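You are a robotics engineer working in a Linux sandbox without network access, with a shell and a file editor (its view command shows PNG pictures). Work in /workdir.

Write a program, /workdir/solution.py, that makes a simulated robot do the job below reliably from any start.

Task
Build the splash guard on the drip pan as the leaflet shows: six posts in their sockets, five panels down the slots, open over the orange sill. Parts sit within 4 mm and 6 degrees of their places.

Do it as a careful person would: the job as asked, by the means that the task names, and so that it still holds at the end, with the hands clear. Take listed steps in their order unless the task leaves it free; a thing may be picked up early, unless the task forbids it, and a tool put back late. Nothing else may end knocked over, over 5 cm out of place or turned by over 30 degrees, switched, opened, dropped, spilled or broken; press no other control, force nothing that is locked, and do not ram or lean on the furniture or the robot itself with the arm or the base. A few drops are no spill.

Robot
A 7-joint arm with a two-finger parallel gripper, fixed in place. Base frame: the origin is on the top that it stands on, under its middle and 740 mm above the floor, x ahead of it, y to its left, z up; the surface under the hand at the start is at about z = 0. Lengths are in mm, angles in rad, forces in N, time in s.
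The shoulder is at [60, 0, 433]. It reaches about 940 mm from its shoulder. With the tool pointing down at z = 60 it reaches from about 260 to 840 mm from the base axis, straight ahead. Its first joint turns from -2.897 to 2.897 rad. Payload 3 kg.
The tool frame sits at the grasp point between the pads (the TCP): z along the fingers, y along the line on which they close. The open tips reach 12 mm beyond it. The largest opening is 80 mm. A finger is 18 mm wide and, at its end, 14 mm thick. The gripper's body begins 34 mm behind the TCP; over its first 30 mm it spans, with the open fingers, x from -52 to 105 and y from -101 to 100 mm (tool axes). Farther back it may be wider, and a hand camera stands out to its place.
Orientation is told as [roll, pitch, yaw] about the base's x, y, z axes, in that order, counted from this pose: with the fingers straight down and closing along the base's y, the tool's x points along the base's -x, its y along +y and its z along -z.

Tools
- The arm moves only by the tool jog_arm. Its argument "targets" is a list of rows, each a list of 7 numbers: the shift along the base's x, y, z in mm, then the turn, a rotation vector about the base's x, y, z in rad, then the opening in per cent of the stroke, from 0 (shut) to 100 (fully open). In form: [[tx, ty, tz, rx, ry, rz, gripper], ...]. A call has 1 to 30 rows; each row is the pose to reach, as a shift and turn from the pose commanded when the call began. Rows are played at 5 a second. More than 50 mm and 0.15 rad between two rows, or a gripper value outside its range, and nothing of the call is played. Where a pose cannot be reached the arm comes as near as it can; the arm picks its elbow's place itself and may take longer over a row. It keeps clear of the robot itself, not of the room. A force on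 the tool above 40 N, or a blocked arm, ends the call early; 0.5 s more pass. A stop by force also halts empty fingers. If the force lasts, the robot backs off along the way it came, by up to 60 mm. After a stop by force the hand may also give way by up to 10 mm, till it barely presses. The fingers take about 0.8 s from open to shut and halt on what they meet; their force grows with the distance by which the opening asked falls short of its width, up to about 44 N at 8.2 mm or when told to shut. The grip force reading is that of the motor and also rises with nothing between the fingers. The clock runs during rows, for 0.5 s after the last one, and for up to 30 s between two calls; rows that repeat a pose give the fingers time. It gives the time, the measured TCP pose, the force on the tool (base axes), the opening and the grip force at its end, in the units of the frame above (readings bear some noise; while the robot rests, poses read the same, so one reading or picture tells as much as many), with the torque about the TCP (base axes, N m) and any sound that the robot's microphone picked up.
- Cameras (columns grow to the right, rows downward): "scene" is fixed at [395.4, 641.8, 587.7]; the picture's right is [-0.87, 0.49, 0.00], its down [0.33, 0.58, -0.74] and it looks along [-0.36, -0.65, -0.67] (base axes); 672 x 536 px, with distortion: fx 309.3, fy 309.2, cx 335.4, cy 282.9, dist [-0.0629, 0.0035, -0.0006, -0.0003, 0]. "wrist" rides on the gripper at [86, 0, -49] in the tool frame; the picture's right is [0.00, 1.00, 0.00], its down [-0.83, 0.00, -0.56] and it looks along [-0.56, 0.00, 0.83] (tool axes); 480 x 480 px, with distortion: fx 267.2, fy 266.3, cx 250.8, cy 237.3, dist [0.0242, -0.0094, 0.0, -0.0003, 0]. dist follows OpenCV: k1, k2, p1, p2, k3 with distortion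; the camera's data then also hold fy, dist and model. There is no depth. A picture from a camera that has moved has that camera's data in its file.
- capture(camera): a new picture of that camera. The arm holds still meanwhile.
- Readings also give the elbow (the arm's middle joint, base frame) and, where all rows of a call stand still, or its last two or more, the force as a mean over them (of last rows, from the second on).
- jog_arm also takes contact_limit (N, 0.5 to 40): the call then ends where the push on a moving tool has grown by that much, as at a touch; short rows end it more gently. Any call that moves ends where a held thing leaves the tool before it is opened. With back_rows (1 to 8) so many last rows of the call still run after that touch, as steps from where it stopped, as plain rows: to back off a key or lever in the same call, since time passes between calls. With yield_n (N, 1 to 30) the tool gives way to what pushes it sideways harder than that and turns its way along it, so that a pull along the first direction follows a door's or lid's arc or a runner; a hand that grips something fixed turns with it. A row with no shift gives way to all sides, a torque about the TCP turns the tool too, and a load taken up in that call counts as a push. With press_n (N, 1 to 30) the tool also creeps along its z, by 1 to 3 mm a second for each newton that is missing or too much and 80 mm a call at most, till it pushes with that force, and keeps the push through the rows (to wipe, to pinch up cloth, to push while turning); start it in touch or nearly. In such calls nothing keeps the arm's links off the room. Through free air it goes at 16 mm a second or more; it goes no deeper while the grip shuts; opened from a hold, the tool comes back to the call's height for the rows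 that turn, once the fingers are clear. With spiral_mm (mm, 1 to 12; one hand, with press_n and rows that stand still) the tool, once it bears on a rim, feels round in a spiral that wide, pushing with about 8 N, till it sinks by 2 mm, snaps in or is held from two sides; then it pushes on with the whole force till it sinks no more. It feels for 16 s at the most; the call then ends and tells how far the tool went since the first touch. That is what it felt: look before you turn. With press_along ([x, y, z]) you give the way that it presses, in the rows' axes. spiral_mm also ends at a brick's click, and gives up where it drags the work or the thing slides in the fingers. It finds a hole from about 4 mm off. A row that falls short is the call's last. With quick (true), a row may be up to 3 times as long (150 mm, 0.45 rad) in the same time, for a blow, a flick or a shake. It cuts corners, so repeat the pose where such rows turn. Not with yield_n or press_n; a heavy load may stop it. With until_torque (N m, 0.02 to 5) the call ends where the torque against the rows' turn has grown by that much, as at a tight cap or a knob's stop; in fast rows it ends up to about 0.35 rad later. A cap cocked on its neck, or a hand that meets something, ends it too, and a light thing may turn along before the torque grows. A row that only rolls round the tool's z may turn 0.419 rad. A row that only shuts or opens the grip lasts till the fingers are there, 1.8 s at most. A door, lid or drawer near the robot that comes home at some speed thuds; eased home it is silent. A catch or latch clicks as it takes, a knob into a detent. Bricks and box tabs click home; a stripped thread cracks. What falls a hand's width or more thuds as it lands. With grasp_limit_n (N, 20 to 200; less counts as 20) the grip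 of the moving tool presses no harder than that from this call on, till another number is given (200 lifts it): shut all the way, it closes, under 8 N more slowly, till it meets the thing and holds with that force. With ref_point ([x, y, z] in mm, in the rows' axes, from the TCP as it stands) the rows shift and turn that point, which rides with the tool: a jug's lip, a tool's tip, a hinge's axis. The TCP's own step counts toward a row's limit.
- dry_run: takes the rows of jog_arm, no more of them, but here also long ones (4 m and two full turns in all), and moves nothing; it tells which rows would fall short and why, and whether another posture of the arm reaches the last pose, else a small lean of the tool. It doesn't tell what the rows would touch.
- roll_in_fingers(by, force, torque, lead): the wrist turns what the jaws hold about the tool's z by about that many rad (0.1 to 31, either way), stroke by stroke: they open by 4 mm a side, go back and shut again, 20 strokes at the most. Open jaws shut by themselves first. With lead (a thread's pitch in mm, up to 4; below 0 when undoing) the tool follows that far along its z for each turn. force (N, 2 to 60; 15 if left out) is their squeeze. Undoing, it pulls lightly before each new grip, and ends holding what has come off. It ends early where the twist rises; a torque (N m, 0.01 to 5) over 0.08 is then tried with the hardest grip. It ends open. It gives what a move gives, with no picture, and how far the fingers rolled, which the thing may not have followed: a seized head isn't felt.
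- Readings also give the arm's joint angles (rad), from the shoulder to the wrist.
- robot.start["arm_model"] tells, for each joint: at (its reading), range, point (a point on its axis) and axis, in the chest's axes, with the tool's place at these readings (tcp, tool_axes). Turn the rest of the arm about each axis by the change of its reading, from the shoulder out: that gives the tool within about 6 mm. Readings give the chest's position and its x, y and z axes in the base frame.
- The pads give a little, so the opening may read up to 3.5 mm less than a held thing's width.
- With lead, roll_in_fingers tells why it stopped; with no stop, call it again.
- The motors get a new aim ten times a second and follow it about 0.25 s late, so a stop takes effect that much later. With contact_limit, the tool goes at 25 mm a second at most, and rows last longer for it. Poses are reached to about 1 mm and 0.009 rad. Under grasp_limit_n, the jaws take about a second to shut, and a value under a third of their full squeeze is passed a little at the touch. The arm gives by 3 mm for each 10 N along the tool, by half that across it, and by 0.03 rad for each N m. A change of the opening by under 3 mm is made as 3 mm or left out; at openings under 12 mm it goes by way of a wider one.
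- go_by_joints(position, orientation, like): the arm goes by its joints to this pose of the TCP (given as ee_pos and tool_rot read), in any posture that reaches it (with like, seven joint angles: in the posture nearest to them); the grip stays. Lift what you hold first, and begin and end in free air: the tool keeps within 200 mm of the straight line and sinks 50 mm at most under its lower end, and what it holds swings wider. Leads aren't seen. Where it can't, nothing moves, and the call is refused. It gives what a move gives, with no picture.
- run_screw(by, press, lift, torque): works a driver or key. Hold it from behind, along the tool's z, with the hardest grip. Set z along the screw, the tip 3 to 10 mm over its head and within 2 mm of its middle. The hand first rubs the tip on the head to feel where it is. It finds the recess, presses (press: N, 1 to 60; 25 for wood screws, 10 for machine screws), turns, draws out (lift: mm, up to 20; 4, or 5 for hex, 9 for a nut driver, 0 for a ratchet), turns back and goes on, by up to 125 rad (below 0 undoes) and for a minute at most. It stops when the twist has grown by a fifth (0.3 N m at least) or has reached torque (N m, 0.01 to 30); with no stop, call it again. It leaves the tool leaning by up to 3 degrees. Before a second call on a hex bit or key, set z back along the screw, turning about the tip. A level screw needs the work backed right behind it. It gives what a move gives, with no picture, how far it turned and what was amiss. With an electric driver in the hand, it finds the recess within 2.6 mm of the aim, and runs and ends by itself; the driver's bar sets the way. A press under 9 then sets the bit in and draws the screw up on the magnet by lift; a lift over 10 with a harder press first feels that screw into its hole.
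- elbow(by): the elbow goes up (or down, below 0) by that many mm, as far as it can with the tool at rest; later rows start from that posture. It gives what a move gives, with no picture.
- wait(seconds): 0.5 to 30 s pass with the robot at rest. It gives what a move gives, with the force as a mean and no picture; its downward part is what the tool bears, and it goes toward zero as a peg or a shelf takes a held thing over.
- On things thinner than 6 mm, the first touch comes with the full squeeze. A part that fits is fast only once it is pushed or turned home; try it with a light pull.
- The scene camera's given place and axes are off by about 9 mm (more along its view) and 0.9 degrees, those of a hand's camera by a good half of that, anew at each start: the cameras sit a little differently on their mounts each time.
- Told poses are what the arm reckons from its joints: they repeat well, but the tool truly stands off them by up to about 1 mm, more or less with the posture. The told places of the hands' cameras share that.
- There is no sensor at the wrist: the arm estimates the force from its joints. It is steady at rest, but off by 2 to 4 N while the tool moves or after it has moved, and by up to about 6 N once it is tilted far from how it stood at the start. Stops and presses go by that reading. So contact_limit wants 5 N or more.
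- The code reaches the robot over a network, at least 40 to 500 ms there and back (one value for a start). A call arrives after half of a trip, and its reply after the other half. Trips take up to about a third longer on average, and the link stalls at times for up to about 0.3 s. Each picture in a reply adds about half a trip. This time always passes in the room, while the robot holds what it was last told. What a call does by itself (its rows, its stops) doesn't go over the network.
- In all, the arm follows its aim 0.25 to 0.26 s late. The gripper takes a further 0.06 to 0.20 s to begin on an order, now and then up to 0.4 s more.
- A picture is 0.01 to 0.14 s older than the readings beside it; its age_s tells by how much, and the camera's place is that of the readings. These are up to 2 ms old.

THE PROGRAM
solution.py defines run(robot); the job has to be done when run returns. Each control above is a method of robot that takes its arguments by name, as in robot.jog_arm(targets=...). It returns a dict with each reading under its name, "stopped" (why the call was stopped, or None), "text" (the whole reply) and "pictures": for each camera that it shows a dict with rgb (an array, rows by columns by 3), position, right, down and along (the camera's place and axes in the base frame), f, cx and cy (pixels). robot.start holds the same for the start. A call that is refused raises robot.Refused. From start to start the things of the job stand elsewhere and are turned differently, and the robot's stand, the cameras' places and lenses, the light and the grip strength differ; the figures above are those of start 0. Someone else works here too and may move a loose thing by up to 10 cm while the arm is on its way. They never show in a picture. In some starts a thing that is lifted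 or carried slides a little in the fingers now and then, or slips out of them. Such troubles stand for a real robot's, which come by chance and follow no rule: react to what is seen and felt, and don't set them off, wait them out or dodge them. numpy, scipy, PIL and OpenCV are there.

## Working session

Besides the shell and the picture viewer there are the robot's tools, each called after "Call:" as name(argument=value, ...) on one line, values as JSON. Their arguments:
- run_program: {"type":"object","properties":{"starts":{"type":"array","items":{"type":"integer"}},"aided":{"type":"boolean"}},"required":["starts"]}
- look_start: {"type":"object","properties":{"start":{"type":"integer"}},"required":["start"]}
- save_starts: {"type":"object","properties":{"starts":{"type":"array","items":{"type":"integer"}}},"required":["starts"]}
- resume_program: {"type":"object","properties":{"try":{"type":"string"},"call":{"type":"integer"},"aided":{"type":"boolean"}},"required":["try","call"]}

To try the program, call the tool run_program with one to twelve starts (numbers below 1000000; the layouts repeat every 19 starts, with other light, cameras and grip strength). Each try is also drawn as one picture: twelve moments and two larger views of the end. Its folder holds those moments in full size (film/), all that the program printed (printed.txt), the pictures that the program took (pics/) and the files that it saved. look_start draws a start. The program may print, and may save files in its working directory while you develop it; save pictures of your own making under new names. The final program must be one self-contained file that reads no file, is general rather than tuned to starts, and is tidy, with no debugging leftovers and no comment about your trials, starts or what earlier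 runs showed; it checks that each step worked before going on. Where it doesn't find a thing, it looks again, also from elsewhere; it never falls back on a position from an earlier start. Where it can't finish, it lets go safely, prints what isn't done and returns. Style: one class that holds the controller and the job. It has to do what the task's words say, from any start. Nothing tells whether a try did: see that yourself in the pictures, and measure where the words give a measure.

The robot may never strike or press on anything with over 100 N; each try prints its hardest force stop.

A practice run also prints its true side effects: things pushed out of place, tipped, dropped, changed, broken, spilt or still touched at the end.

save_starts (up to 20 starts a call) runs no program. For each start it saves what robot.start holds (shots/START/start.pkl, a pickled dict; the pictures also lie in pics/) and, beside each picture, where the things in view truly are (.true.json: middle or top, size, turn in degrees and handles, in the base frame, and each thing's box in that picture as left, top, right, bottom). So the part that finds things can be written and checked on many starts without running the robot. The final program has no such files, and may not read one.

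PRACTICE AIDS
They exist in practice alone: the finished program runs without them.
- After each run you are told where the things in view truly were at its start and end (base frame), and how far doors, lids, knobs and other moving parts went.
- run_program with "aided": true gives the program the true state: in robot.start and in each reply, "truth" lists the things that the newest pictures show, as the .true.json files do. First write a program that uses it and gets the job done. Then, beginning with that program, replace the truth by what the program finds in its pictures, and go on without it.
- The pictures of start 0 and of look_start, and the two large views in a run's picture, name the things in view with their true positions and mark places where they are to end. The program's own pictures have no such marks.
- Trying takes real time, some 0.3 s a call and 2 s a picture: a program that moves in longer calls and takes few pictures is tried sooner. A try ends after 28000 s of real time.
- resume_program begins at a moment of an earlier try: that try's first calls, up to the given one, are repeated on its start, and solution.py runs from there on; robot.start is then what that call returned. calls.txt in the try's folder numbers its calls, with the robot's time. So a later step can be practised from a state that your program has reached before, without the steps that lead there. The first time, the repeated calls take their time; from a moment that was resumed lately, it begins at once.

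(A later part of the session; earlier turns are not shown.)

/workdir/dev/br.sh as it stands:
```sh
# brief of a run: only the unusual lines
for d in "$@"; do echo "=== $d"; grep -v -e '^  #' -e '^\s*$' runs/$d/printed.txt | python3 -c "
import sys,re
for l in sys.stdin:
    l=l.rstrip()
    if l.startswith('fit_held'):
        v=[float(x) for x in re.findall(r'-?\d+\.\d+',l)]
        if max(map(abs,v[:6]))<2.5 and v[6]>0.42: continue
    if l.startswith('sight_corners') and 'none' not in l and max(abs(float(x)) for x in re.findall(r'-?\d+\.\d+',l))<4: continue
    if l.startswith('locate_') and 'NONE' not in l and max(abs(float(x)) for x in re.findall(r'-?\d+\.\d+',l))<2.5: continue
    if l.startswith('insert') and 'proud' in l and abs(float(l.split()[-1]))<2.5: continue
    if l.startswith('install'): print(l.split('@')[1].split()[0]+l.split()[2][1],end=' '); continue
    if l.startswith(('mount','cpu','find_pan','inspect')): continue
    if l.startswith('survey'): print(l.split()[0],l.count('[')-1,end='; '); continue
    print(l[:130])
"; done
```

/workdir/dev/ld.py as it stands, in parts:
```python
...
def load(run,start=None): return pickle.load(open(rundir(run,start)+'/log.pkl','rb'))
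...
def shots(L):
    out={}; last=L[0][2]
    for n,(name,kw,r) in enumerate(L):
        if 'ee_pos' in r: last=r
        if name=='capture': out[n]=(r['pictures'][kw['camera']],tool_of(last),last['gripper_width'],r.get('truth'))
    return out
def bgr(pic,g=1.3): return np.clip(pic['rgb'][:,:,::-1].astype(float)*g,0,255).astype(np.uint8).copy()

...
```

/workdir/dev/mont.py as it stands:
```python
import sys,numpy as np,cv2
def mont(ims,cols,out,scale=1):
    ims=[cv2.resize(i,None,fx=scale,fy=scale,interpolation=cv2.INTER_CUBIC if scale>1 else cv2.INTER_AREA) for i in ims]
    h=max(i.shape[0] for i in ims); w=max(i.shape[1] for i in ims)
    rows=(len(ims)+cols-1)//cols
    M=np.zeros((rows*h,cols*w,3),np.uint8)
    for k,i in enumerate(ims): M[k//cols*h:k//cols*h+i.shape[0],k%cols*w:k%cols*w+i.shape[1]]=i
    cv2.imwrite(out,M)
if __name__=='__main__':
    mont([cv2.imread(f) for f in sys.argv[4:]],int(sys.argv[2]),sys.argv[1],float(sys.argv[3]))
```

```bash
cd /workdir && for d in $(ls runs | tail -3); do sh dev/br.sh $d | head -32; done
```

```text
=== 039_start38
survey_holder@13 6; 31o ODD 40 ['heard: thud']
Setback: DEV DROP.
survey_holder@48 5; 66o 84o 103o 123o 143o survey_rack@146 5; 166a fit_held@179 top [3.6, -0.0, 0.4] low [1.2, 1.1, 0.3] share 0.56 tilt 0 x -0
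186a ODD 195 ['heard: thud']
Setback: DEV DROP.
survey_rack@202 2; 222a fit_held@231 top [2.7, 0.5, 2.0] low [-2.4, 1.3, 1.9] share 0.48 tilt -0 x 0
241a survey_rack@246 0; search_fallen@252 n=3 ([221.5, -367.3, 25.9], [-2.6, -8.6, -154.7]) mark 1.00 truth ([222.0, -368.0, 23.0], 94, -154.0)
search_fallen@258 n=3 ([222.8, -367.1, 24.6], [3.7, 9.5, 25.5]) mark 1.00 truth ([222.0, -368.0, 23.0], 94, -154.0)
Setback: the panel is not in the fingers.
survey_rack@285 0; search_fallen@291 n=3 ([226.2, -394.4, 25.4], [7.1, 7.5, 40.0]) mark 1.00 truth ([225.0, -395.0, 22.0], 97, -140.0)
search_fallen@299 n=3 ([226.2, -394.7, 23.3], [5.8, 7.8, 40.2]) mark 1.00 truth ([225.0, -395.0, 22.0], 97, -140.0)
Setback: the panel is not in the fingers.
survey_rack@325 0; search_fallen@331 n=3 ([258.7, -428.1, 12.7], [0.2, -0.0, 30.0]) mark 1.00 truth ([258.0, -430.0, 10.0], 90, -149.0)
search_fallen@339 n=3 ([258.2, -429.6, 10.1], [0.7, 1.0, -150.5]) mark 1.00 truth ([258.0, -430.0, 10.0], 90, -149.0)
Setback: the fallen panel cannot be taken.
survey_rack@347 0; search_fallen@353 n=3 ([259.3, -428.9, 12.5], [-2.4, 0.3, -149.7]) mark 0.99 truth ([258.0, -430.0, 10.0], 90, -149.0)
search_fallen@359 n=3 ([258.5, -429.9, 11.3], [2.0, -0.1, 30.5]) mark 1.00 truth ([258.0, -430.0, 10.0], 90, -149.0)
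Setback: the fallen panel cannot be taken.
survey_rack@368 0; search_fallen@374 n=3 ([258.7, -429.2, 12.8], [-3.6, 1.2, -149.6]) mark 0.99 truth ([258.0, -430.0, 10.0], 90, -149.0)
search_fallen@380 n=3 ([258.4, -428.6, 11.6], [0.9, 0.6, -150.1]) mark 1.00 truth ([258.0, -430.0, 10.0], 90, -149.0)
Setback: the fallen panel cannot be taken.
survey_rack@388 0; search_fallen@394 n=3 ([258.7, -428.5, 12.9], [-0.8, -1.6, 30.3]) mark 0.99 truth ([258.0, -430.0, 10.0], 90, -149.0)
search_fallen@400 n=3 ([258.6, -429.2, 11.8], [-1.9, -0.3, -149.6]) mark 1.00 truth ([258.0, -430.0, 10.0], 90, -149.0)
Setback: no posture of the arm gets there.
survey_rack@409 0; search_fallen@415 n=3 ([258.9, -428.4, 10.4], [0.3, -0.6, -150.0]) mark 1.00 truth ([258.0, -430.0, 10.0], 90, -149.0)
search_fallen@421 n=3 ([258.4, -429.6, 10.7], [-0.3, 0.4, -149.5]) mark 1.00 truth ([258.0, -430.0, 10.0], 90, -149.0)
Setback: the fallen panel cannot be taken.
survey_rack@429 0; search_fallen@435 n=3 ([258.3, -428.5, 11.1], [-1.2, -0.0, -149.7]) mark 0.99 truth ([258.0, -430.0, 10.0], 90, -149.0)
search_fallen@441 n=3 ([258.1, -429.5, 10.9], [-0.7, -0.8, 30.1]) mark 1.00 truth ([258.0, -430.0, 10.0], 90, -149.0)
Setback: the fallen panel cannot be taken.
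Not done: not in place: panel 3.
=== 039_start49
survey_holder@13 6; 32o ODD 41 ['heard: thud']
Setback: DEV DROP.
survey_holder@50 4; 69o 88o 107o 127o survey_holder@133 0; search_fallen@139 n=3 ([772.5, 244.2, 39.3], [0.0, 1.1, 19.3]) mark 0.89 truth ([771.0, 240.0, 38.0], 90, -71.0)
search_fallen@145 n=3 ([767.5, 242.6, 34.2], [0.0, 10.5, -161.6]) mark 0.72 truth ([771.0, 240.0, 38.0], 90, -71.0)
Setback: no posture of the arm gets there.
survey_holder@156 0; search_fallen@162 n=3 ([772.5, 242.1, 33.3], [0.0, 0.9, 17.7]) mark 0.92 truth ([771.0, 240.0, 38.0], 90, -71.0)
search_fallen@168 n=3 ([772.8, 242.7, 35.2], [0.0, 1.1, 19.1]) mark 0.83 truth ([771.0, 240.0, 38.0], 90, -71.0)
set_down@180 w=39.6
stand_up@180 w=39.6
survey_holder@186 0; search_fallen@192 n=3 ([659.3, 384.6, 17.2], [0.0, 1.5, 43.9]) mark 0.93 truth ([659.0, 382.0, 20.0], 90, -46.0)
search_fallen@198 n=3 ([659.3, 386.4, 21.8], [0.0, 0.1, 44.7]) mark 0.90 truth ([659.0, 382.0, 20.0], 90, -46.0)
set_down@213 w=39.6
stand_up@213 w=39.6
survey_holder@220 0; search_fallen@226 n=3 ([630.4, 138.2, 52.3], [0.0, 29.6, 97.7]) mark 0.47 truth ([660.0, 609.0, 12.0], 90, 93.0)
search_fallen@232 n=3 ([693.8, 66.7, 71.3], [0.0, -35.8, -161.0]) mark 0.38 truth ([660.0, 609.0, 12.0], 90, 93.0)
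search_fallen@238 n=3 ([621.8, 137.0, 39.8], [0.0, -9.6, 85.2]) mark 0.38 truth ([660.0, 609.0, 12.0], 90, 93.0)
search_fallen@244 n=3 ([589.5, -13.3, 37.5], [0.0, 5.4, -129.8]) mark 0.44 truth ([660.0, 609.0, 12.0], 90, 93.0)
search_fallen@250 n=3 ([591.5, -19.3, 98.4], [0.0, -20.2, -135.1]) mark 0.38 truth ([660.0, 609.0, 12.0], 90, 93.0)
search_fallen@256 n=3 ([449.8, 173.9, 12.0], [0.0, 2.2, 52.6]) mark 0.36 truth ([660.0, 609.0, 12.0], 90, 93.0)
search_fallen@273 n=3 ([658.3, 19.6, 55.4], [0.0, -62.0, 83.0]) mark 0.50 truth ([660.0, 609.0, 12.0], 90, 93.0)
search_fallen@279 n=3 ([600.9, -25.5, 33.4], [0.0, -23.6, -162.7]) mark 0.36 truth ([660.0, 609.0, 12.0], 90, 93.0)
search_fallen@285 n=3 ([605.3, -29.4, 39.9], [0.0, -6.8, -159.7]) mark 0.39 truth ([660.0, 609.0, 12.0], 90, 93.0)
search_fallen@293 n=3 ([379.5, -217.5, 27.2], [0.0, 3.9, -135.0]) mark 0.48 truth ([660.0, 609.0, 12.0], 90, 93.0)
search_fallen@299 n=3 ([381.4, -211.7, 12.5], [0.0, 1.5, -133.9]) mark 0.35 truth ([660.0, 609.0, 12.0], 90, 93.0)
Setback: a post is not to be found.
survey_holder@311 0; search_fallen@317 n=3 ([663.3, 591.2, 31.8], [-0.0, 18.7, 26.8]) mark 0.67 truth ([660.0, 609.0, 12.0], 90, 93.0)
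search_fallen@317 n=3 ([661.1, 607.3, 17.8], [0.0, 7.0, 8.7]) mark 0.76 truth ([660.0, 609.0, 12.0], 90, 93.0)
Setback: no posture of the arm gets there.
survey_holder@327 0; search_fallen@333 n=3 ([846.2, 473.5, 67.6], [0.0, 26.2, 9.6]) mark 0.38 truth ([660.0, 609.0, 12.0], 90, 93.0)
search_fallen@339 n=3 ([474.5, 190.8, 81.1], [-0.0, -55.0, 43.2]) mark 0.49 truth ([660.0, 609.0, 12.0], 90, 93.0)
search_fallen@345 n=3 ([424.7, 150.8, 22.9], [-0.0, -8.2, -129.9]) mark 0.48 truth ([660.0, 609.0, 12.0], 90, 93.0)
=== 039_start55
survey_holder@13 6; 31o Setback: DEV DROP.
survey_holder@48 4; 66o locate_post@70 NONE
Setback: the post does not stand as it seemed to.
survey_holder@75 3; 94o 113o locate_post@117 NONE
Setback: the post does not stand as it seemed to.
survey_holder@122 1; search_fallen@128 n=3 ([738.6, 288.5, 32.6], [0.0, -0.5, 80.6]) mark 0.76 truth ([733.0, 283.0, 38.0], 90, -9.0)
search_fallen@134 n=3 ([734.9, 285.9, 39.7], [0.0, 0.5, 82.0]) mark 0.70 truth ([733.0, 283.0, 38.0], 90, -9.0)
set_down@150 w=39.8
stand_up@150 w=39.8
survey_holder@152 2; 170o search_fallen@176 n=3 ([778.7, 269.3, 59.1], [0.0, -74.5, 174.6]) mark 0.56 truth []
search_fallen@182 n=3 ([772.2, 271.6, 60.4], [0.0, 83.6, 13.0]) mark 0.57 truth []
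search_fallen@188 n=3 ([772.6, 270.4, 84.8], [0.0, -88.7, -93.4]) mark 0.50 truth []
search_fallen@194 n=3 ([771.3, 270.5, 69.7], [0.0, 81.1, -25.3]) mark 0.64 truth []
search_fallen@200 n=3 ([773.0, 269.8, 62.2], [-0.0, 83.9, -8.9]) mark 0.63 truth []
Setback: no posture of the arm gets there.
survey_holder@207 1; search_fallen@213 n=3 ([773.4, 270.4, 55.9], [-0.0, 84.0, 14.3]) mark 0.60 truth []
search_fallen@219 n=3 ([773.6, 269.5, 60.0], [-0.0, 84.3, -12.0]) mark 0.57 truth []
search_fallen@225 n=3 ([773.2, 270.7, 58.1], [-0.0, 82.8, 29.7]) mark 0.63 truth []
Setback: no posture of the arm gets there.
survey_holder@231 1; search_fallen@237 n=3 ([773.9, 270.9, 57.6], [0.0, 82.7, 16.4]) mark 0.66 truth []
search_fallen@243 n=3 ([772.9, 270.2, 61.9], [-0.0, 84.2, -44.6]) mark 0.59 truth []
search_fallen@249 n=3 ([773.0, 269.9, 62.2], [0.0, 84.3, -13.9]) mark 0.63 truth []
Setback: no posture of the arm gets there.
survey_holder@256 1; search_fallen@262 n=3 ([772.4, 272.0, 65.0], [-0.0, 87.7, -90.6]) mark 0.52 truth []
search_fallen@268 n=3 ([773.6, 270.9, 56.9], [0.0, 83.7, 26.0]) mark 0.63 truth []
Setback: no posture of the arm gets there.
survey_holder@275 1; search_fallen@281 n=3 ([775.9, 272.0, 51.7], [0.0, 83.5, -29.3]) mark 0.59 truth []
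search_fallen@287 n=3 ([774.0, 269.5, 61.0], [-0.0, 83.9, -28.3]) mark 0.63 truth []
Setback: no posture of the arm gets there.
survey_holder@294 1; search_fallen@300 n=3 ([777.0, 271.1, 56.2], [-0.0, 88.7, -103.3]) mark 0.46 truth []
search_fallen@306 n=3 ([772.0, 271.3, 66.8], [0.0, 84.7, -28.9]) mark 0.59 truth []
```

```bash
cd /workdir && python3 - <<'EOF'
exec(open('/workdir/dev/ld.py').read())
L=load(39,55); S=shots(L); ims=[bgr(S[n][0]) for n in (70,117)]
L=load(39,49); S=shots(L); print([n for n in S if 160<n<225]); ims+=[bgr(S[n][0]) for n in (168,198)]
L=load(39,38); S=shots(L); ims+=[bgr(S[n][0]) for n in (258,299,339)]
mont(ims,4,'/tmp/m.png',0.8)
EOF
grep -E '^  #(169|17[0-9]|180|199|20[0-9]|21[0-3]) ' runs/039_start49/printed.txt | cut -c1-180; echo;  grep -E '^  #(26[2-9]|27[0-4]|30[3-9]|31[0-4]) ' runs/039_start38/printed.txt | cut -c1-180
```

```text
[162, 164, 166, 168, 182, 184, 186, 188, 190, 192, 194, 196, 198, 216, 218, 220, 222, 224]
  #169 go_ t=270.9 p=[754.3, 236.8, 141.3] F=[2.1, 2.6, -0.3] w=39.8 q=[0.32, 1.07, 0.02, 1.1, -0.02, 1.12, -3.14] dq=0.05 
  #170 dry_run every row is in reach
  #171 jog t=272.6 p=[754.2, 235.6, 69.1] F=[2.6, 2.2, -1.8] w=35.9 q=[0.31, 1.24, 0.03, 1.0, -0.04, 1.07, -3.13] 
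  #172 jog t=275.1 p=[753.6, 235.7, 40.4] F=[2.5, 1.6, 0.5] w=35.9 q=[0.31, 1.32, 0.04, 0.93, -0.04, 1.06, -3.13] stopped in row 8: the force on the tool changed by as much a
  #173 jog t=276.4 p=[753.6, 235.7, 40.4] F=[2.5, 1.6, 0.2] w=22.6 q=[0.31, 1.32, 0.04, 0.93, -0.04, 1.06, -3.13] 
  #174 jog t=278.2 p=[754.3, 236.4, 141.3] F=[0.9, 2.7, -2.6] w=22.6 q=[0.29, 1.07, 0.06, 1.1, -0.06, 1.12, -3.12] 
  #175 go_ t=279.8 p=[645.3, 370.2, 140.6] F=[1.1, 1.5, -1.7] w=22.6 q=[0.56, 0.9, 0.02, 1.44, -0.06, 0.94, -3.32] dq=0.05 
  #176 dry_run every row is in reach
  #177 jog t=281.5 p=[645.2, 370.3, 54.5] F=[0.9, 2.9, 0.2] w=22.6 q=[0.55, 1.09, 0.03, 1.34, -0.08, 0.85, -3.3] 
  #178 jog t=283.9 p=[645.7, 370.4, 22.6] F=[0.2, 2.6, 4.4] w=22.6 q=[0.54, 1.17, 0.04, 1.27, -0.09, 0.83, -3.3] 
  #179 jog t=285.7 p=[645.7, 370.4, 22.6] F=[1.0, 3.0, 0.4] w=39.6 q=[0.54, 1.17, 0.04, 1.27, -0.09, 0.83, -3.3] 
  #180 jog t=287.5 p=[645.2, 370.1, 135.9] F=[2.0, 2.4, -0.7] w=39.6 q=[0.52, 0.91, 0.07, 1.43, -0.11, 0.93, -3.29] 
  #199 go_ t=334.9 p=[673.5, 399.8, 139.9] F=[1.4, 2.5, 0.5] w=39.6 q=[0.56, 1.05, 0.04, 1.15, -0.07, 1.08, -3.3] dq=0.06 
  #200 dry_run every row is in reach
  #201 jog t=336.6 p=[673.6, 400.5, 53.4] F=[0.2, 1.8, -0.4] w=35.6 q=[0.56, 1.26, 0.05, 1.01, -0.09, 1.02, -3.3] 
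  #202 jog t=338.7 p=[673.4, 400.4, 23.9] F=[2.0, 2.4, -1.1] w=35.6 q=[0.56, 1.34, 0.05, 0.92, -0.1, 1.01, -3.29] 
  #203 jog t=340.1 p=[673.4, 400.4, 23.9] F=[1.8, 2.3, -0.8] w=22.6 q=[0.56, 1.34, 0.05, 0.92, -0.1, 1.01, -3.29] 
  #204 jog t=341.9 p=[673.4, 400.1, 139.8] F=[1.5, 2.2, -1.2] w=22.6 q=[0.56, 1.05, 0.04, 1.15, -0.07, 1.08, -3.3] 
  #205 go_ t=344.5 p=[727.1, 394.5, 276.3] F=[0.9, 2.7, -1.6] w=22.6 q=[0.7, 0.86, -0.17, 1.21, -0.17, 1.0, -2.69] dq=0.02 
  #206 go_ t=346.8 p=[674.0, 318.5, 219.5] F=[1.3, 3.4, -3.4] w=22.6 q=[0.75, 0.78, -0.1, 1.59, -1.08, 1.11, -1.55] dq=0.01 
  #207 go_ t=349.1 p=[616.7, 347.0, 206.7] F=[-0.1, 3.8, -2.7] w=22.6 q=[0.83, 0.7, -0.04, 1.98, -1.97, 1.2, -0.41] dq=0.01 
  #208 dry_run every row is in reach
  #209 jog t=350.7 p=[616.5, 347.0, 108.7] F=[-0.7, 3.0, -2.4] w=22.6 q=[0.83, 0.95, -0.04, 1.83, -1.99, 1.24, -0.32] 
  #210 jog t=353.2 p=[617.2, 347.1, 82.3] F=[-0.7, 2.8, -2.7] w=22.6 q=[0.83, 1.02, -0.04, 1.77, -1.99, 1.25, -0.3] stopped in row 9: the force on the tool changed by as much a
  #211 jog t=354.3 p=[617.8, 347.8, 82.3] F=[-1.0, 2.4, -2.7] w=22.6 q=[0.83, 1.02, -0.04, 1.77, -1.99, 1.25, -0.3] stopped in row 3: the force on the tool changed by as much a
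  #212 jog t=355.6 p=[616.8, 347.5, 82.2] F=[0.0, 2.7, -3.5] w=39.6 q=[0.83, 1.02, -0.04, 1.78, -1.99, 1.25, -0.3] 
  #213 jog t=357.4 p=[616.7, 347.4, 209.7] F=[-0.7, 4.3, -3.8] w=39.6 q=[0.84, 0.69, -0.05, 1.98, -1.96, 1.19, -0.42] 

  #262 go_ t=416.6 p=[374.6, -189.2, 201.9] F=[0.9, -0.1, 0.2] w=22.1 q=[-1.15, 0.03, 0.62, 2.75, -0.31, 0.49, -0.68] dq=0.10 
  #263 go_ t=418.5 p=[352.9, -208.9, 197.1] F=[1.4, 0.7, -1.2] w=22.1 q=[-1.86, 0.07, 1.22, 2.77, -0.38, 0.47, -0.65] dq=0.07 
  #264 go_ t=420.6 p=[341.3, -243.9, 225.0] F=[0.3, -0.9, -1.6] w=22.1 q=[-2.63, 0.2, 1.84, 2.78, -0.61, 0.5, -0.52] dq=0.09 
  #265 go_ t=422.2 p=[291.4, -259.3, 227.1] F=[1.3, 0.4, 0.3] w=22.1 q=[-2.71, 0.57, 1.72, 2.81, -1.15, 0.77, -0.59] dq=0.03 
  #266 go_ t=424.1 p=[348.5, -175.2, 375.2] F=[-0.1, 0.7, -1.3] w=22.1 q=[-2.7, 1.23, 2.16, 2.86, -1.13, 1.25, -0.47] dq=0.02 
  #267 go_ t=426.2 p=[222.2, -359.7, 165.8] F=[0.1, 1.1, 1.5] w=22.1 q=[-2.71, 1.23, 1.38, 2.62, -1.7, 1.3, -0.53] dq=0.08 
  #268 dry_run every row is in reach
  #269 jog t=428.2 p=[222.9, -359.0, 56.8] F=[-0.3, 0.1, -1.1] w=80.0 q=[-2.56, 1.34, 1.08, 2.49, -1.97, 1.22, -0.45] 
  #270 jog t=430.9 p=[222.5, -360.1, 38.2] F=[-0.6, 0.2, 0.6] w=80.0 q=[-2.53, 1.36, 1.03, 2.46, -2.0, 1.19, -0.44] 
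  #271 jog t=433.9 p=[227.8, -375.0, 32.1] F=[-0.9, 0.1, 0.3] w=80.0 q=[-2.47, 1.39, 1.05, 2.36, -1.86, 1.25, -0.52] 
  #272 jog t=436.2 p=[230.2, -381.3, 30.1] F=[-0.7, 1.2, -0.4] w=80.0 q=[-2.45, 1.4, 1.05, 2.34, -1.85, 1.25, -0.52] 
  #273 jog t=437.2 p=[230.1, -381.4, 28.4] F=[-0.3, 1.1, -0.3] w=80.0 q=[-2.46, 1.41, 1.05, 2.34, -1.86, 1.26, -0.53] 
  #274 jog t=443.1 p=[233.4, -382.5, 39.1] F=[0.4, 1.7, 23.9] w=30.8 q=[-2.47, 1.39, 1.07, 2.36, -1.87, 1.25, -0.52] 
  #303 go_ t=508.4 p=[340.0, -250.6, 206.9] F=[2.1, -0.1, -1.3] w=30.8 q=[-1.79, 0.02, 1.05, 2.77, -0.35, 0.42, -1.81] dq=0.08 
  #304 go_ t=510.6 p=[312.9, -289.6, 216.8] F=[1.6, 2.3, 1.3] w=30.8 q=[-2.53, 0.13, 1.61, 2.76, -0.55, 0.43, -1.81] dq=0.10 
  #305 go_ t=512.9 p=[318.1, -192.1, 303.8] F=[-0.4, 0.4, 0.6] w=30.8 q=[-2.69, 1.01, 2.0, 2.84, -1.09, 1.23, -1.63] dq=0.04 
  #306 go_ t=514.2 p=[286.9, -203.6, 359.0] F=[0.8, 0.6, 0.0] w=30.8 q=[-2.7, 1.34, 2.11, 2.81, -1.07, 1.59, -1.52] dq=0.02 
  #307 go_ t=516.3 p=[224.5, -388.3, 165.5] F=[0.8, -0.6, -0.1] w=30.8 q=[-2.69, 1.26, 1.37, 2.54, -1.68, 1.28, -0.85] dq=0.09 
  #308 dry_run every row is in reach
  #309 jog t=518.3 p=[224.3, -388.3, 55.2] F=[0.1, 0.8, -0.3] w=79.6 q=[-2.56, 1.37, 1.09, 2.42, -1.93, 1.18, -0.78] 
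  #310 jog t=521.0 p=[223.7, -387.7, 40.9] F=[1.4, -1.1, 1.2] w=79.6 q=[-2.52, 1.36, 1.04, 2.4, -1.95, 1.14, -0.77] stopped in row 10: the force on the tool changed by as much 
  #311 jog t=524.0 p=[234.1, -402.4, 34.8] F=[0.1, 0.2, 1.1] w=79.6 q=[-2.42, 1.37, 1.06, 2.28, -1.79, 1.22, -0.82] 
  #312 jog t=526.1 p=[237.6, -407.6, 33.0] F=[0.0, 0.5, 1.3] w=79.6 q=[-2.41, 1.39, 1.06, 2.26, -1.8, 1.23, -0.83] 
  #313 jog t=527.3 p=[237.7, -407.4, 31.1] F=[0.7, 0.1, 1.6] w=79.6 q=[-2.41, 1.4, 1.06, 2.26, -1.8, 1.23, -0.83] 
  #314 jog t=529.4 p=[237.8, -407.5, 30.6] F=[0.7, -0.1, 0.3] w=0.0 q=[-2.41, 1.39, 1.06, 2.26, -1.8, 1.22, -0.83] 
```

View /tmp/m.png

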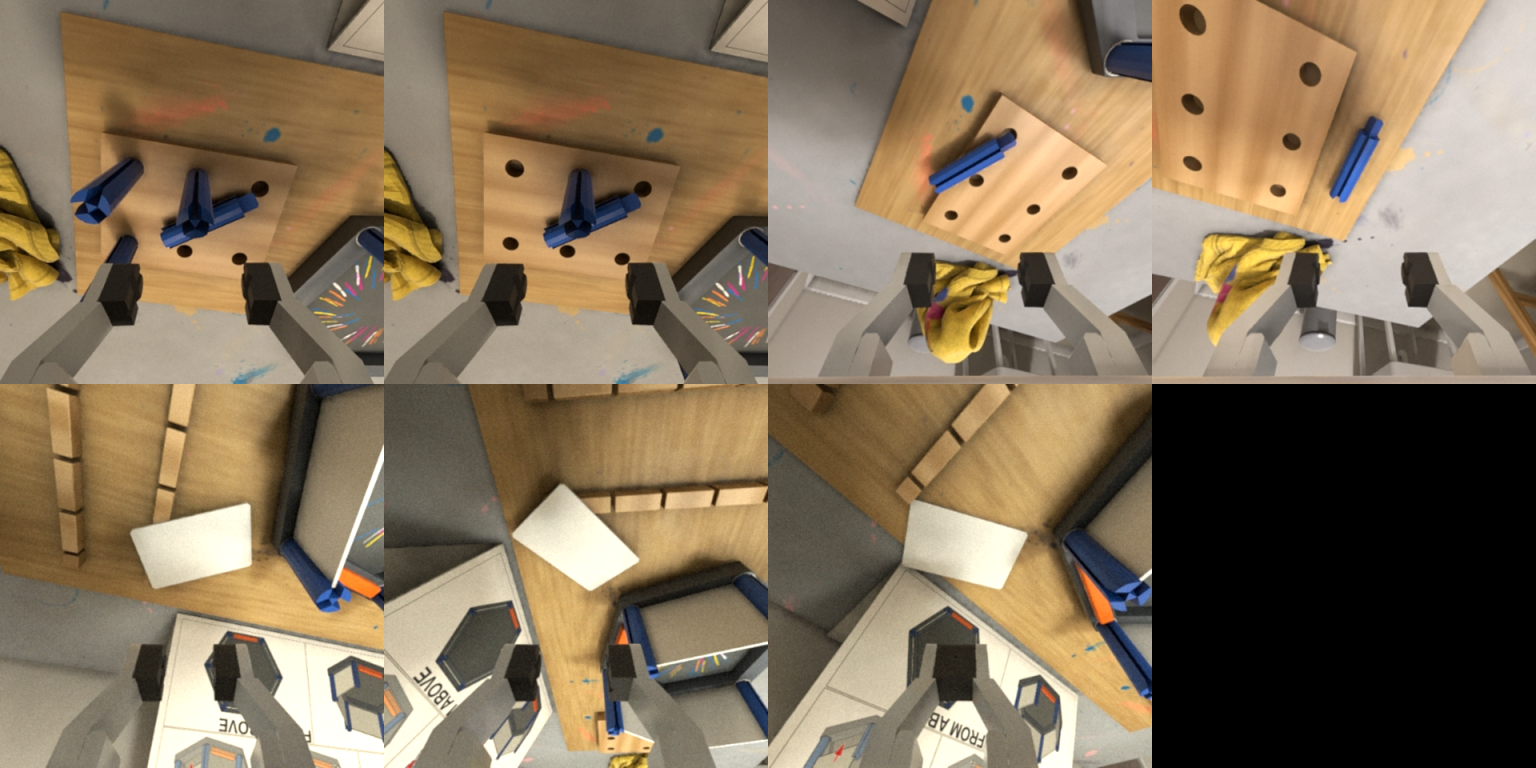

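```bash
cd /workdir; wc -l src/*.py; cat src/10_head.py
```

```text
  211 src/10_head.py
  350 src/20_vision.py
   39 src/22_panel.py
   72 src/23_held.py
   99 src/24_fallen.py
   78 src/25_kinds.py
  365 src/30_motion.py
   68 src/40_job.py
  156 src/42_handling.py
  177 src/44_recovery.py
   98 src/48_work.py
 1713 total
"""Builds the splash guard: six posts into the pan's sockets, then five panels down their slots."""
import math
from itertools import product
from types import SimpleNamespace as Record

import cv2
import numpy as np
from scipy import ndimage
from scipy.optimize import least_squares
from scipy.spatial.transform import Rotation

# The kit (mm).
BOARD_Z = 8.0
RIM_Z = 32.0
PAN_FLOOR_Z, PAN_INSIDE, PAN_OUTSIDE = 12.0, 100.0, 134.0
SOCKET_CIRCLE = 135.0
DISC_RADIUS = 13.3
POST_RADIUS = 12.0
POST_BODY = 85.0
POST_FOOT = 17.0
NOTCH_HALF = 3.8
CORE_RADIUS = 2.1
PANEL_LENGTH, PANEL_THICK, PANEL_HEIGHT, PANEL_CHAMFER = 125.0, 3.0, 80.0, 3.05
HOLDER_TOP_Z = 111.0
RACK_TOP_Z = 88.0

# The workplace, in the frame of the kit's board: x from the holder to the rack, y to the wall.
HOLDER_AT = np.array([-305.0, -5.0, 0.0])
HOLDER_GRID = np.array([(x, y) for x in (-65.0, 0.0, 65.0) for y in (-45.0, 45.0)])
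PAN_AT = np.array([0.0, -70.0, RIM_Z])
RACK_AT = np.array([300.0, -4.0, 0.0])
WORKPLACE = np.array([[(-2000, 12, 648), (2000, 2000, 2000)],      # the shelf
                      [(-2000, 368, -200), (2000, 2000, 2000)],    # the wall
                      [(-2000, -2000, -200), (2000, 2000, 28)],    # the bench with the board
                      [(-225, 171, 0), (225, 330, 90)],            # the leaflet, in three steps
                      [(-225, 217, 0), (225, 330, 177)],
                      [(-225, 264, 0), (225, 330, 265)]], float)
GROUND = np.array([[(-440, -160, 0), (440, 160, BOARD_Z)],         # the board
                   [(-400, -80, 0), (-210, 70, 26)],               # the holder
                   [(247, -120, 0), (263, 112, 28)],               # the rails of the rack
                   [(337, -120, 0), (353, 112, 28)]], float)
SPARE_SPOTS = [(-305, -120), (-250, -120), (-250, 112), (-175, 40)]
GUARD_BOX = np.array([(-150, -150, -RIM_Z), (150, 150, POST_BODY)])
LEAFLET = np.array([(x, 171 + 140 * t, 265 * t) for x in np.linspace(-225, 225, 31) for t in np.linspace(0, 1, 21)])

# The hand's body in the tool frame, as boxes (lower and upper corner) and as points on their edges.
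HAND_BOXES = np.array([[(-32, -102, -110), (32, 102, -34)],
                       [(-52, -35, -110), (105, 35, -34)],
                       [(-48, -48, -290), (48, 48, -110)]], float)
HAND_POINTS = np.array([low + (high - low) * np.roll((share, a, b), axis) for low, high in HAND_BOXES
                        for axis in range(3) for a in (0, 1) for b in (0, 1) for share in np.linspace(0, 1, 13)])
CAMERA_AT = np.array([86.0, 0.0, -49.0])
STROKE = 80.0
FINGER_TIP = 10.3
FINGER_END = 12.0

OVERSHOOT = 2.5     # a part is aimed this far below its seat
SEATED = 2.5        # and counts as home if it stands no prouder than this
PATIENCE = 8        # steps in a row that may pass without a further part in place
PINCH_ROLL = 0.122  # the hand's roll while one finger pushes a lying panel and the other rides over it

UP = np.array([0.0, 0.0, 1.0])
DOWNWARD = np.diag([-1.0, 1.0, -1.0])


# ---------------------------------------------------------------- poses

def turn(vector):
    return Rotation.from_rotvec(vector).as_matrix()


def turn_vector(matrix):
    return Rotation.from_matrix(matrix).as_rotvec()


def turn_between(a, b):
    """Rotation vectors that turn the directions a onto the directions b."""
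    normal = np.cross(a, b)
    sine = np.linalg.norm(normal, axis=-1, keepdims=True)
    return normal / (sine + 1e-9) * np.arctan2(sine, (a * b).sum(-1, keepdims=True))


def pose(position=(0, 0, 0), rotation=None):
    frame = np.eye(4)
    frame[:3, 3] = position
    if rotation is not None:
        frame[:3, :3] = rotation
    return frame


def upright(position, yaw):
    return pose(position, turn(UP * yaw))


def yaw_of(frame):
    return math.atan2(frame[1, 0], frame[0, 0])


def heading(angle):
    angle = np.asarray(angle, float)
    return np.stack([np.cos(angle), np.sin(angle), np.zeros_like(angle)], -1)


def apply(frame, points):
    return np.asarray(points, float) @ frame[:3, :3].T + frame[:3, 3]


def inverse(frame):
    return pose(-frame[:3, :3].T @ frame[:3, 3], frame[:3, :3].T)


def shifted(frame, shift):
    return pose(frame[:3, 3] + shift, frame[:3, :3])


def nudged(frame, change):
    """The frame after a shift and a turn in its own axes."""
    return frame @ pose(change[:3], turn(change[3:6]))


def gap(a, b):
    """Distance and angle between two frames."""
    return np.linalg.norm(a[:3, 3] - b[:3, 3]), np.linalg.norm(turn_vector(a[:3, :3] @ b[:3, :3].T))


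def hand_pose(position, yaw, tilt=0.0):
    """The tool with its camera looking towards yaw; a positive tilt raises the camera."""
    return pose(position, turn(UP * yaw) @ turn([0, tilt, 0]) @ DOWNWARD)


def finger_box(opening):
    return np.array([(-9, -opening / 2 - 14, -34), (9, opening / 2 + 14, FINGER_END)])


def finger_ends(opening):
    return np.array([(x, side * (opening / 2 + y), FINGER_END) for side in (-1, 1) for x in (-9, 0, 9) for y in (0, 14)])


def box_distance(points, boxes):
    """Distance from each point to the nearest of the boxes; negative inside."""
    outside = np.maximum(boxes[:, 0] - points[..., None, :], points[..., None, :] - boxes[:, 1])
    return (np.linalg.norm(np.maximum(outside, 0), axis=-1) + np.minimum(outside.max(-1), 0)).min(-1)


# ---------------------------------------------------------------- kinematics

def arm_chain(start):
    model = start["arm_model"]
    chest = pose(start["chest position"], np.array(start["chest axes"], float).T)
    axes = np.array(model["axis"]) @ chest[:3, :3].T
    low, high = np.array(model["range"]).T
    tool = pose(model["tcp"], Rotation.from_matrix(np.array(model["tool_axes"]).T).as_matrix())
    return Record(at=np.array(model["at"]), low=low, high=high, points=apply(chest, model["point"]),
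                  axes=axes / np.linalg.norm(axes, axis=1, keepdims=True), tool=chest @ tool)


def forward(chain, joints):
    """Tool frames, joint places and joint axes for rows of joint angles."""
    count = len(joints)
    rotation, shift = np.tile(np.eye(3), (count, 1, 1)), np.zeros((count, 3))
    places, axes = np.empty((count, 7, 3)), np.empty((count, 7, 3))
    for j in range(7):
        places[:, j] = rotation @ chain.points[j] + shift
        axes[:, j] = rotation @ chain.axes[j]
        rotation = rotation @ turn(np.outer(joints[:, j] - chain.at[j], chain.axes[j]))
        shift = places[:, j] - rotation @ chain.points[j]
    tools = np.tile(np.eye(4), (count, 1, 1))
    tools[:, :3, :3] = rotation @ chain.tool[:3, :3]
    tools[:, :3, 3] = rotation @ chain.tool[:3, 3] + shift
    return tools, places, axes


def solve_joints(chain, targets, joints, rounds):
    """Joint angles that reach the targets by least joint motion, and what they miss them by (mm)."""
    lever = 300.0
    for _ in range(rounds):
        tools, places, axes = forward(chain, joints)
        error = np.c_[(targets[..., :3, 3] - tools[:, :3, 3]) / lever,
                      turn_vector(targets[..., :3, :3] @ tools[:, :3, :3].transpose(0, 2, 1))]
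        jacobian = np.concatenate([np.cross(axes, tools[:, None, :3, 3] - places) / lever, axes], 2)
        normal = jacobian.transpose(0, 2, 1) @ jacobian + 1e-3 * np.eye(6)
        step = (jacobian @ np.linalg.solve(normal, error[..., None]))[..., 0]
        step *= np.minimum(1, 0.4 / (np.abs(step).max(1, keepdims=True) + 1e-9))
        joints = np.clip(joints + step, chain.low, chain.high)
    return joints, np.linalg.norm(error, axis=1) * lever


def seed_joints(chain, target):
    """A spread of postures from which to search for the target: elbow up or aside, wrist inside or outside."""
    offset = target[:3, 3] - chain.points[0]
    bearing = math.atan2(offset[1], offset[0])
    seeds = np.array([(bearing + swing, lean, -swing, bend, twist, nod, 0.0) for swing in np.linspace(-1.5, 1.5, 9)
                      for lean, bend, twist, nod in ((0.4, 2.2, 0.0, 0.9), (0.8, 2.2, 0.9 * swing, 0.9),
                                                     (0.2, 2.7, 2.4, -0.2), (0.2, 2.7, -2.4, -0.2))])
    wanted = target[:3, 0] @ forward(chain, seeds)[0][:, :3, :3]
    middle = (chain.low[6] + chain.high[6]) / 2
    seeds[:, 6] = (np.arctan2(wanted[:, 1], wanted[:, 0]) - middle + np.pi) % (2 * np.pi) + middle - np.pi
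    scatter = np.random.default_rng(0).normal(0, (0.5, 0.4, 0.5, 0.3, 1.2, 0.4, 0.8), (3, *seeds.shape))
    return np.clip(np.vstack([seeds, *(seeds + scatter)]), chain.low, chain.high)


def arm_spheres(places, axes):
    """Centres and radii of spheres that cover the elbow, the forearm and the wrist."""
    elbow, wrist, flange = places[:, 3], places[:, 4], places[:, 6]
    along = axes[:, 4]
    top = wrist + along * ((elbow - wrist) * along).sum(1, keepdims=True)
    centres = [elbow + 60 * axes[:, 3], elbow - 60 * axes[:, 3], places[:, 2], top, top + 60 * along,
               top + 130 * along, top + 200 * along, top + 280 * along, wrist, flange - 130 * axes[:, 6]]
    return np.stack(centres, 1), np.array([62, 62, 65, 62, 64, 64, 80, 105, 115, 60.0])
```

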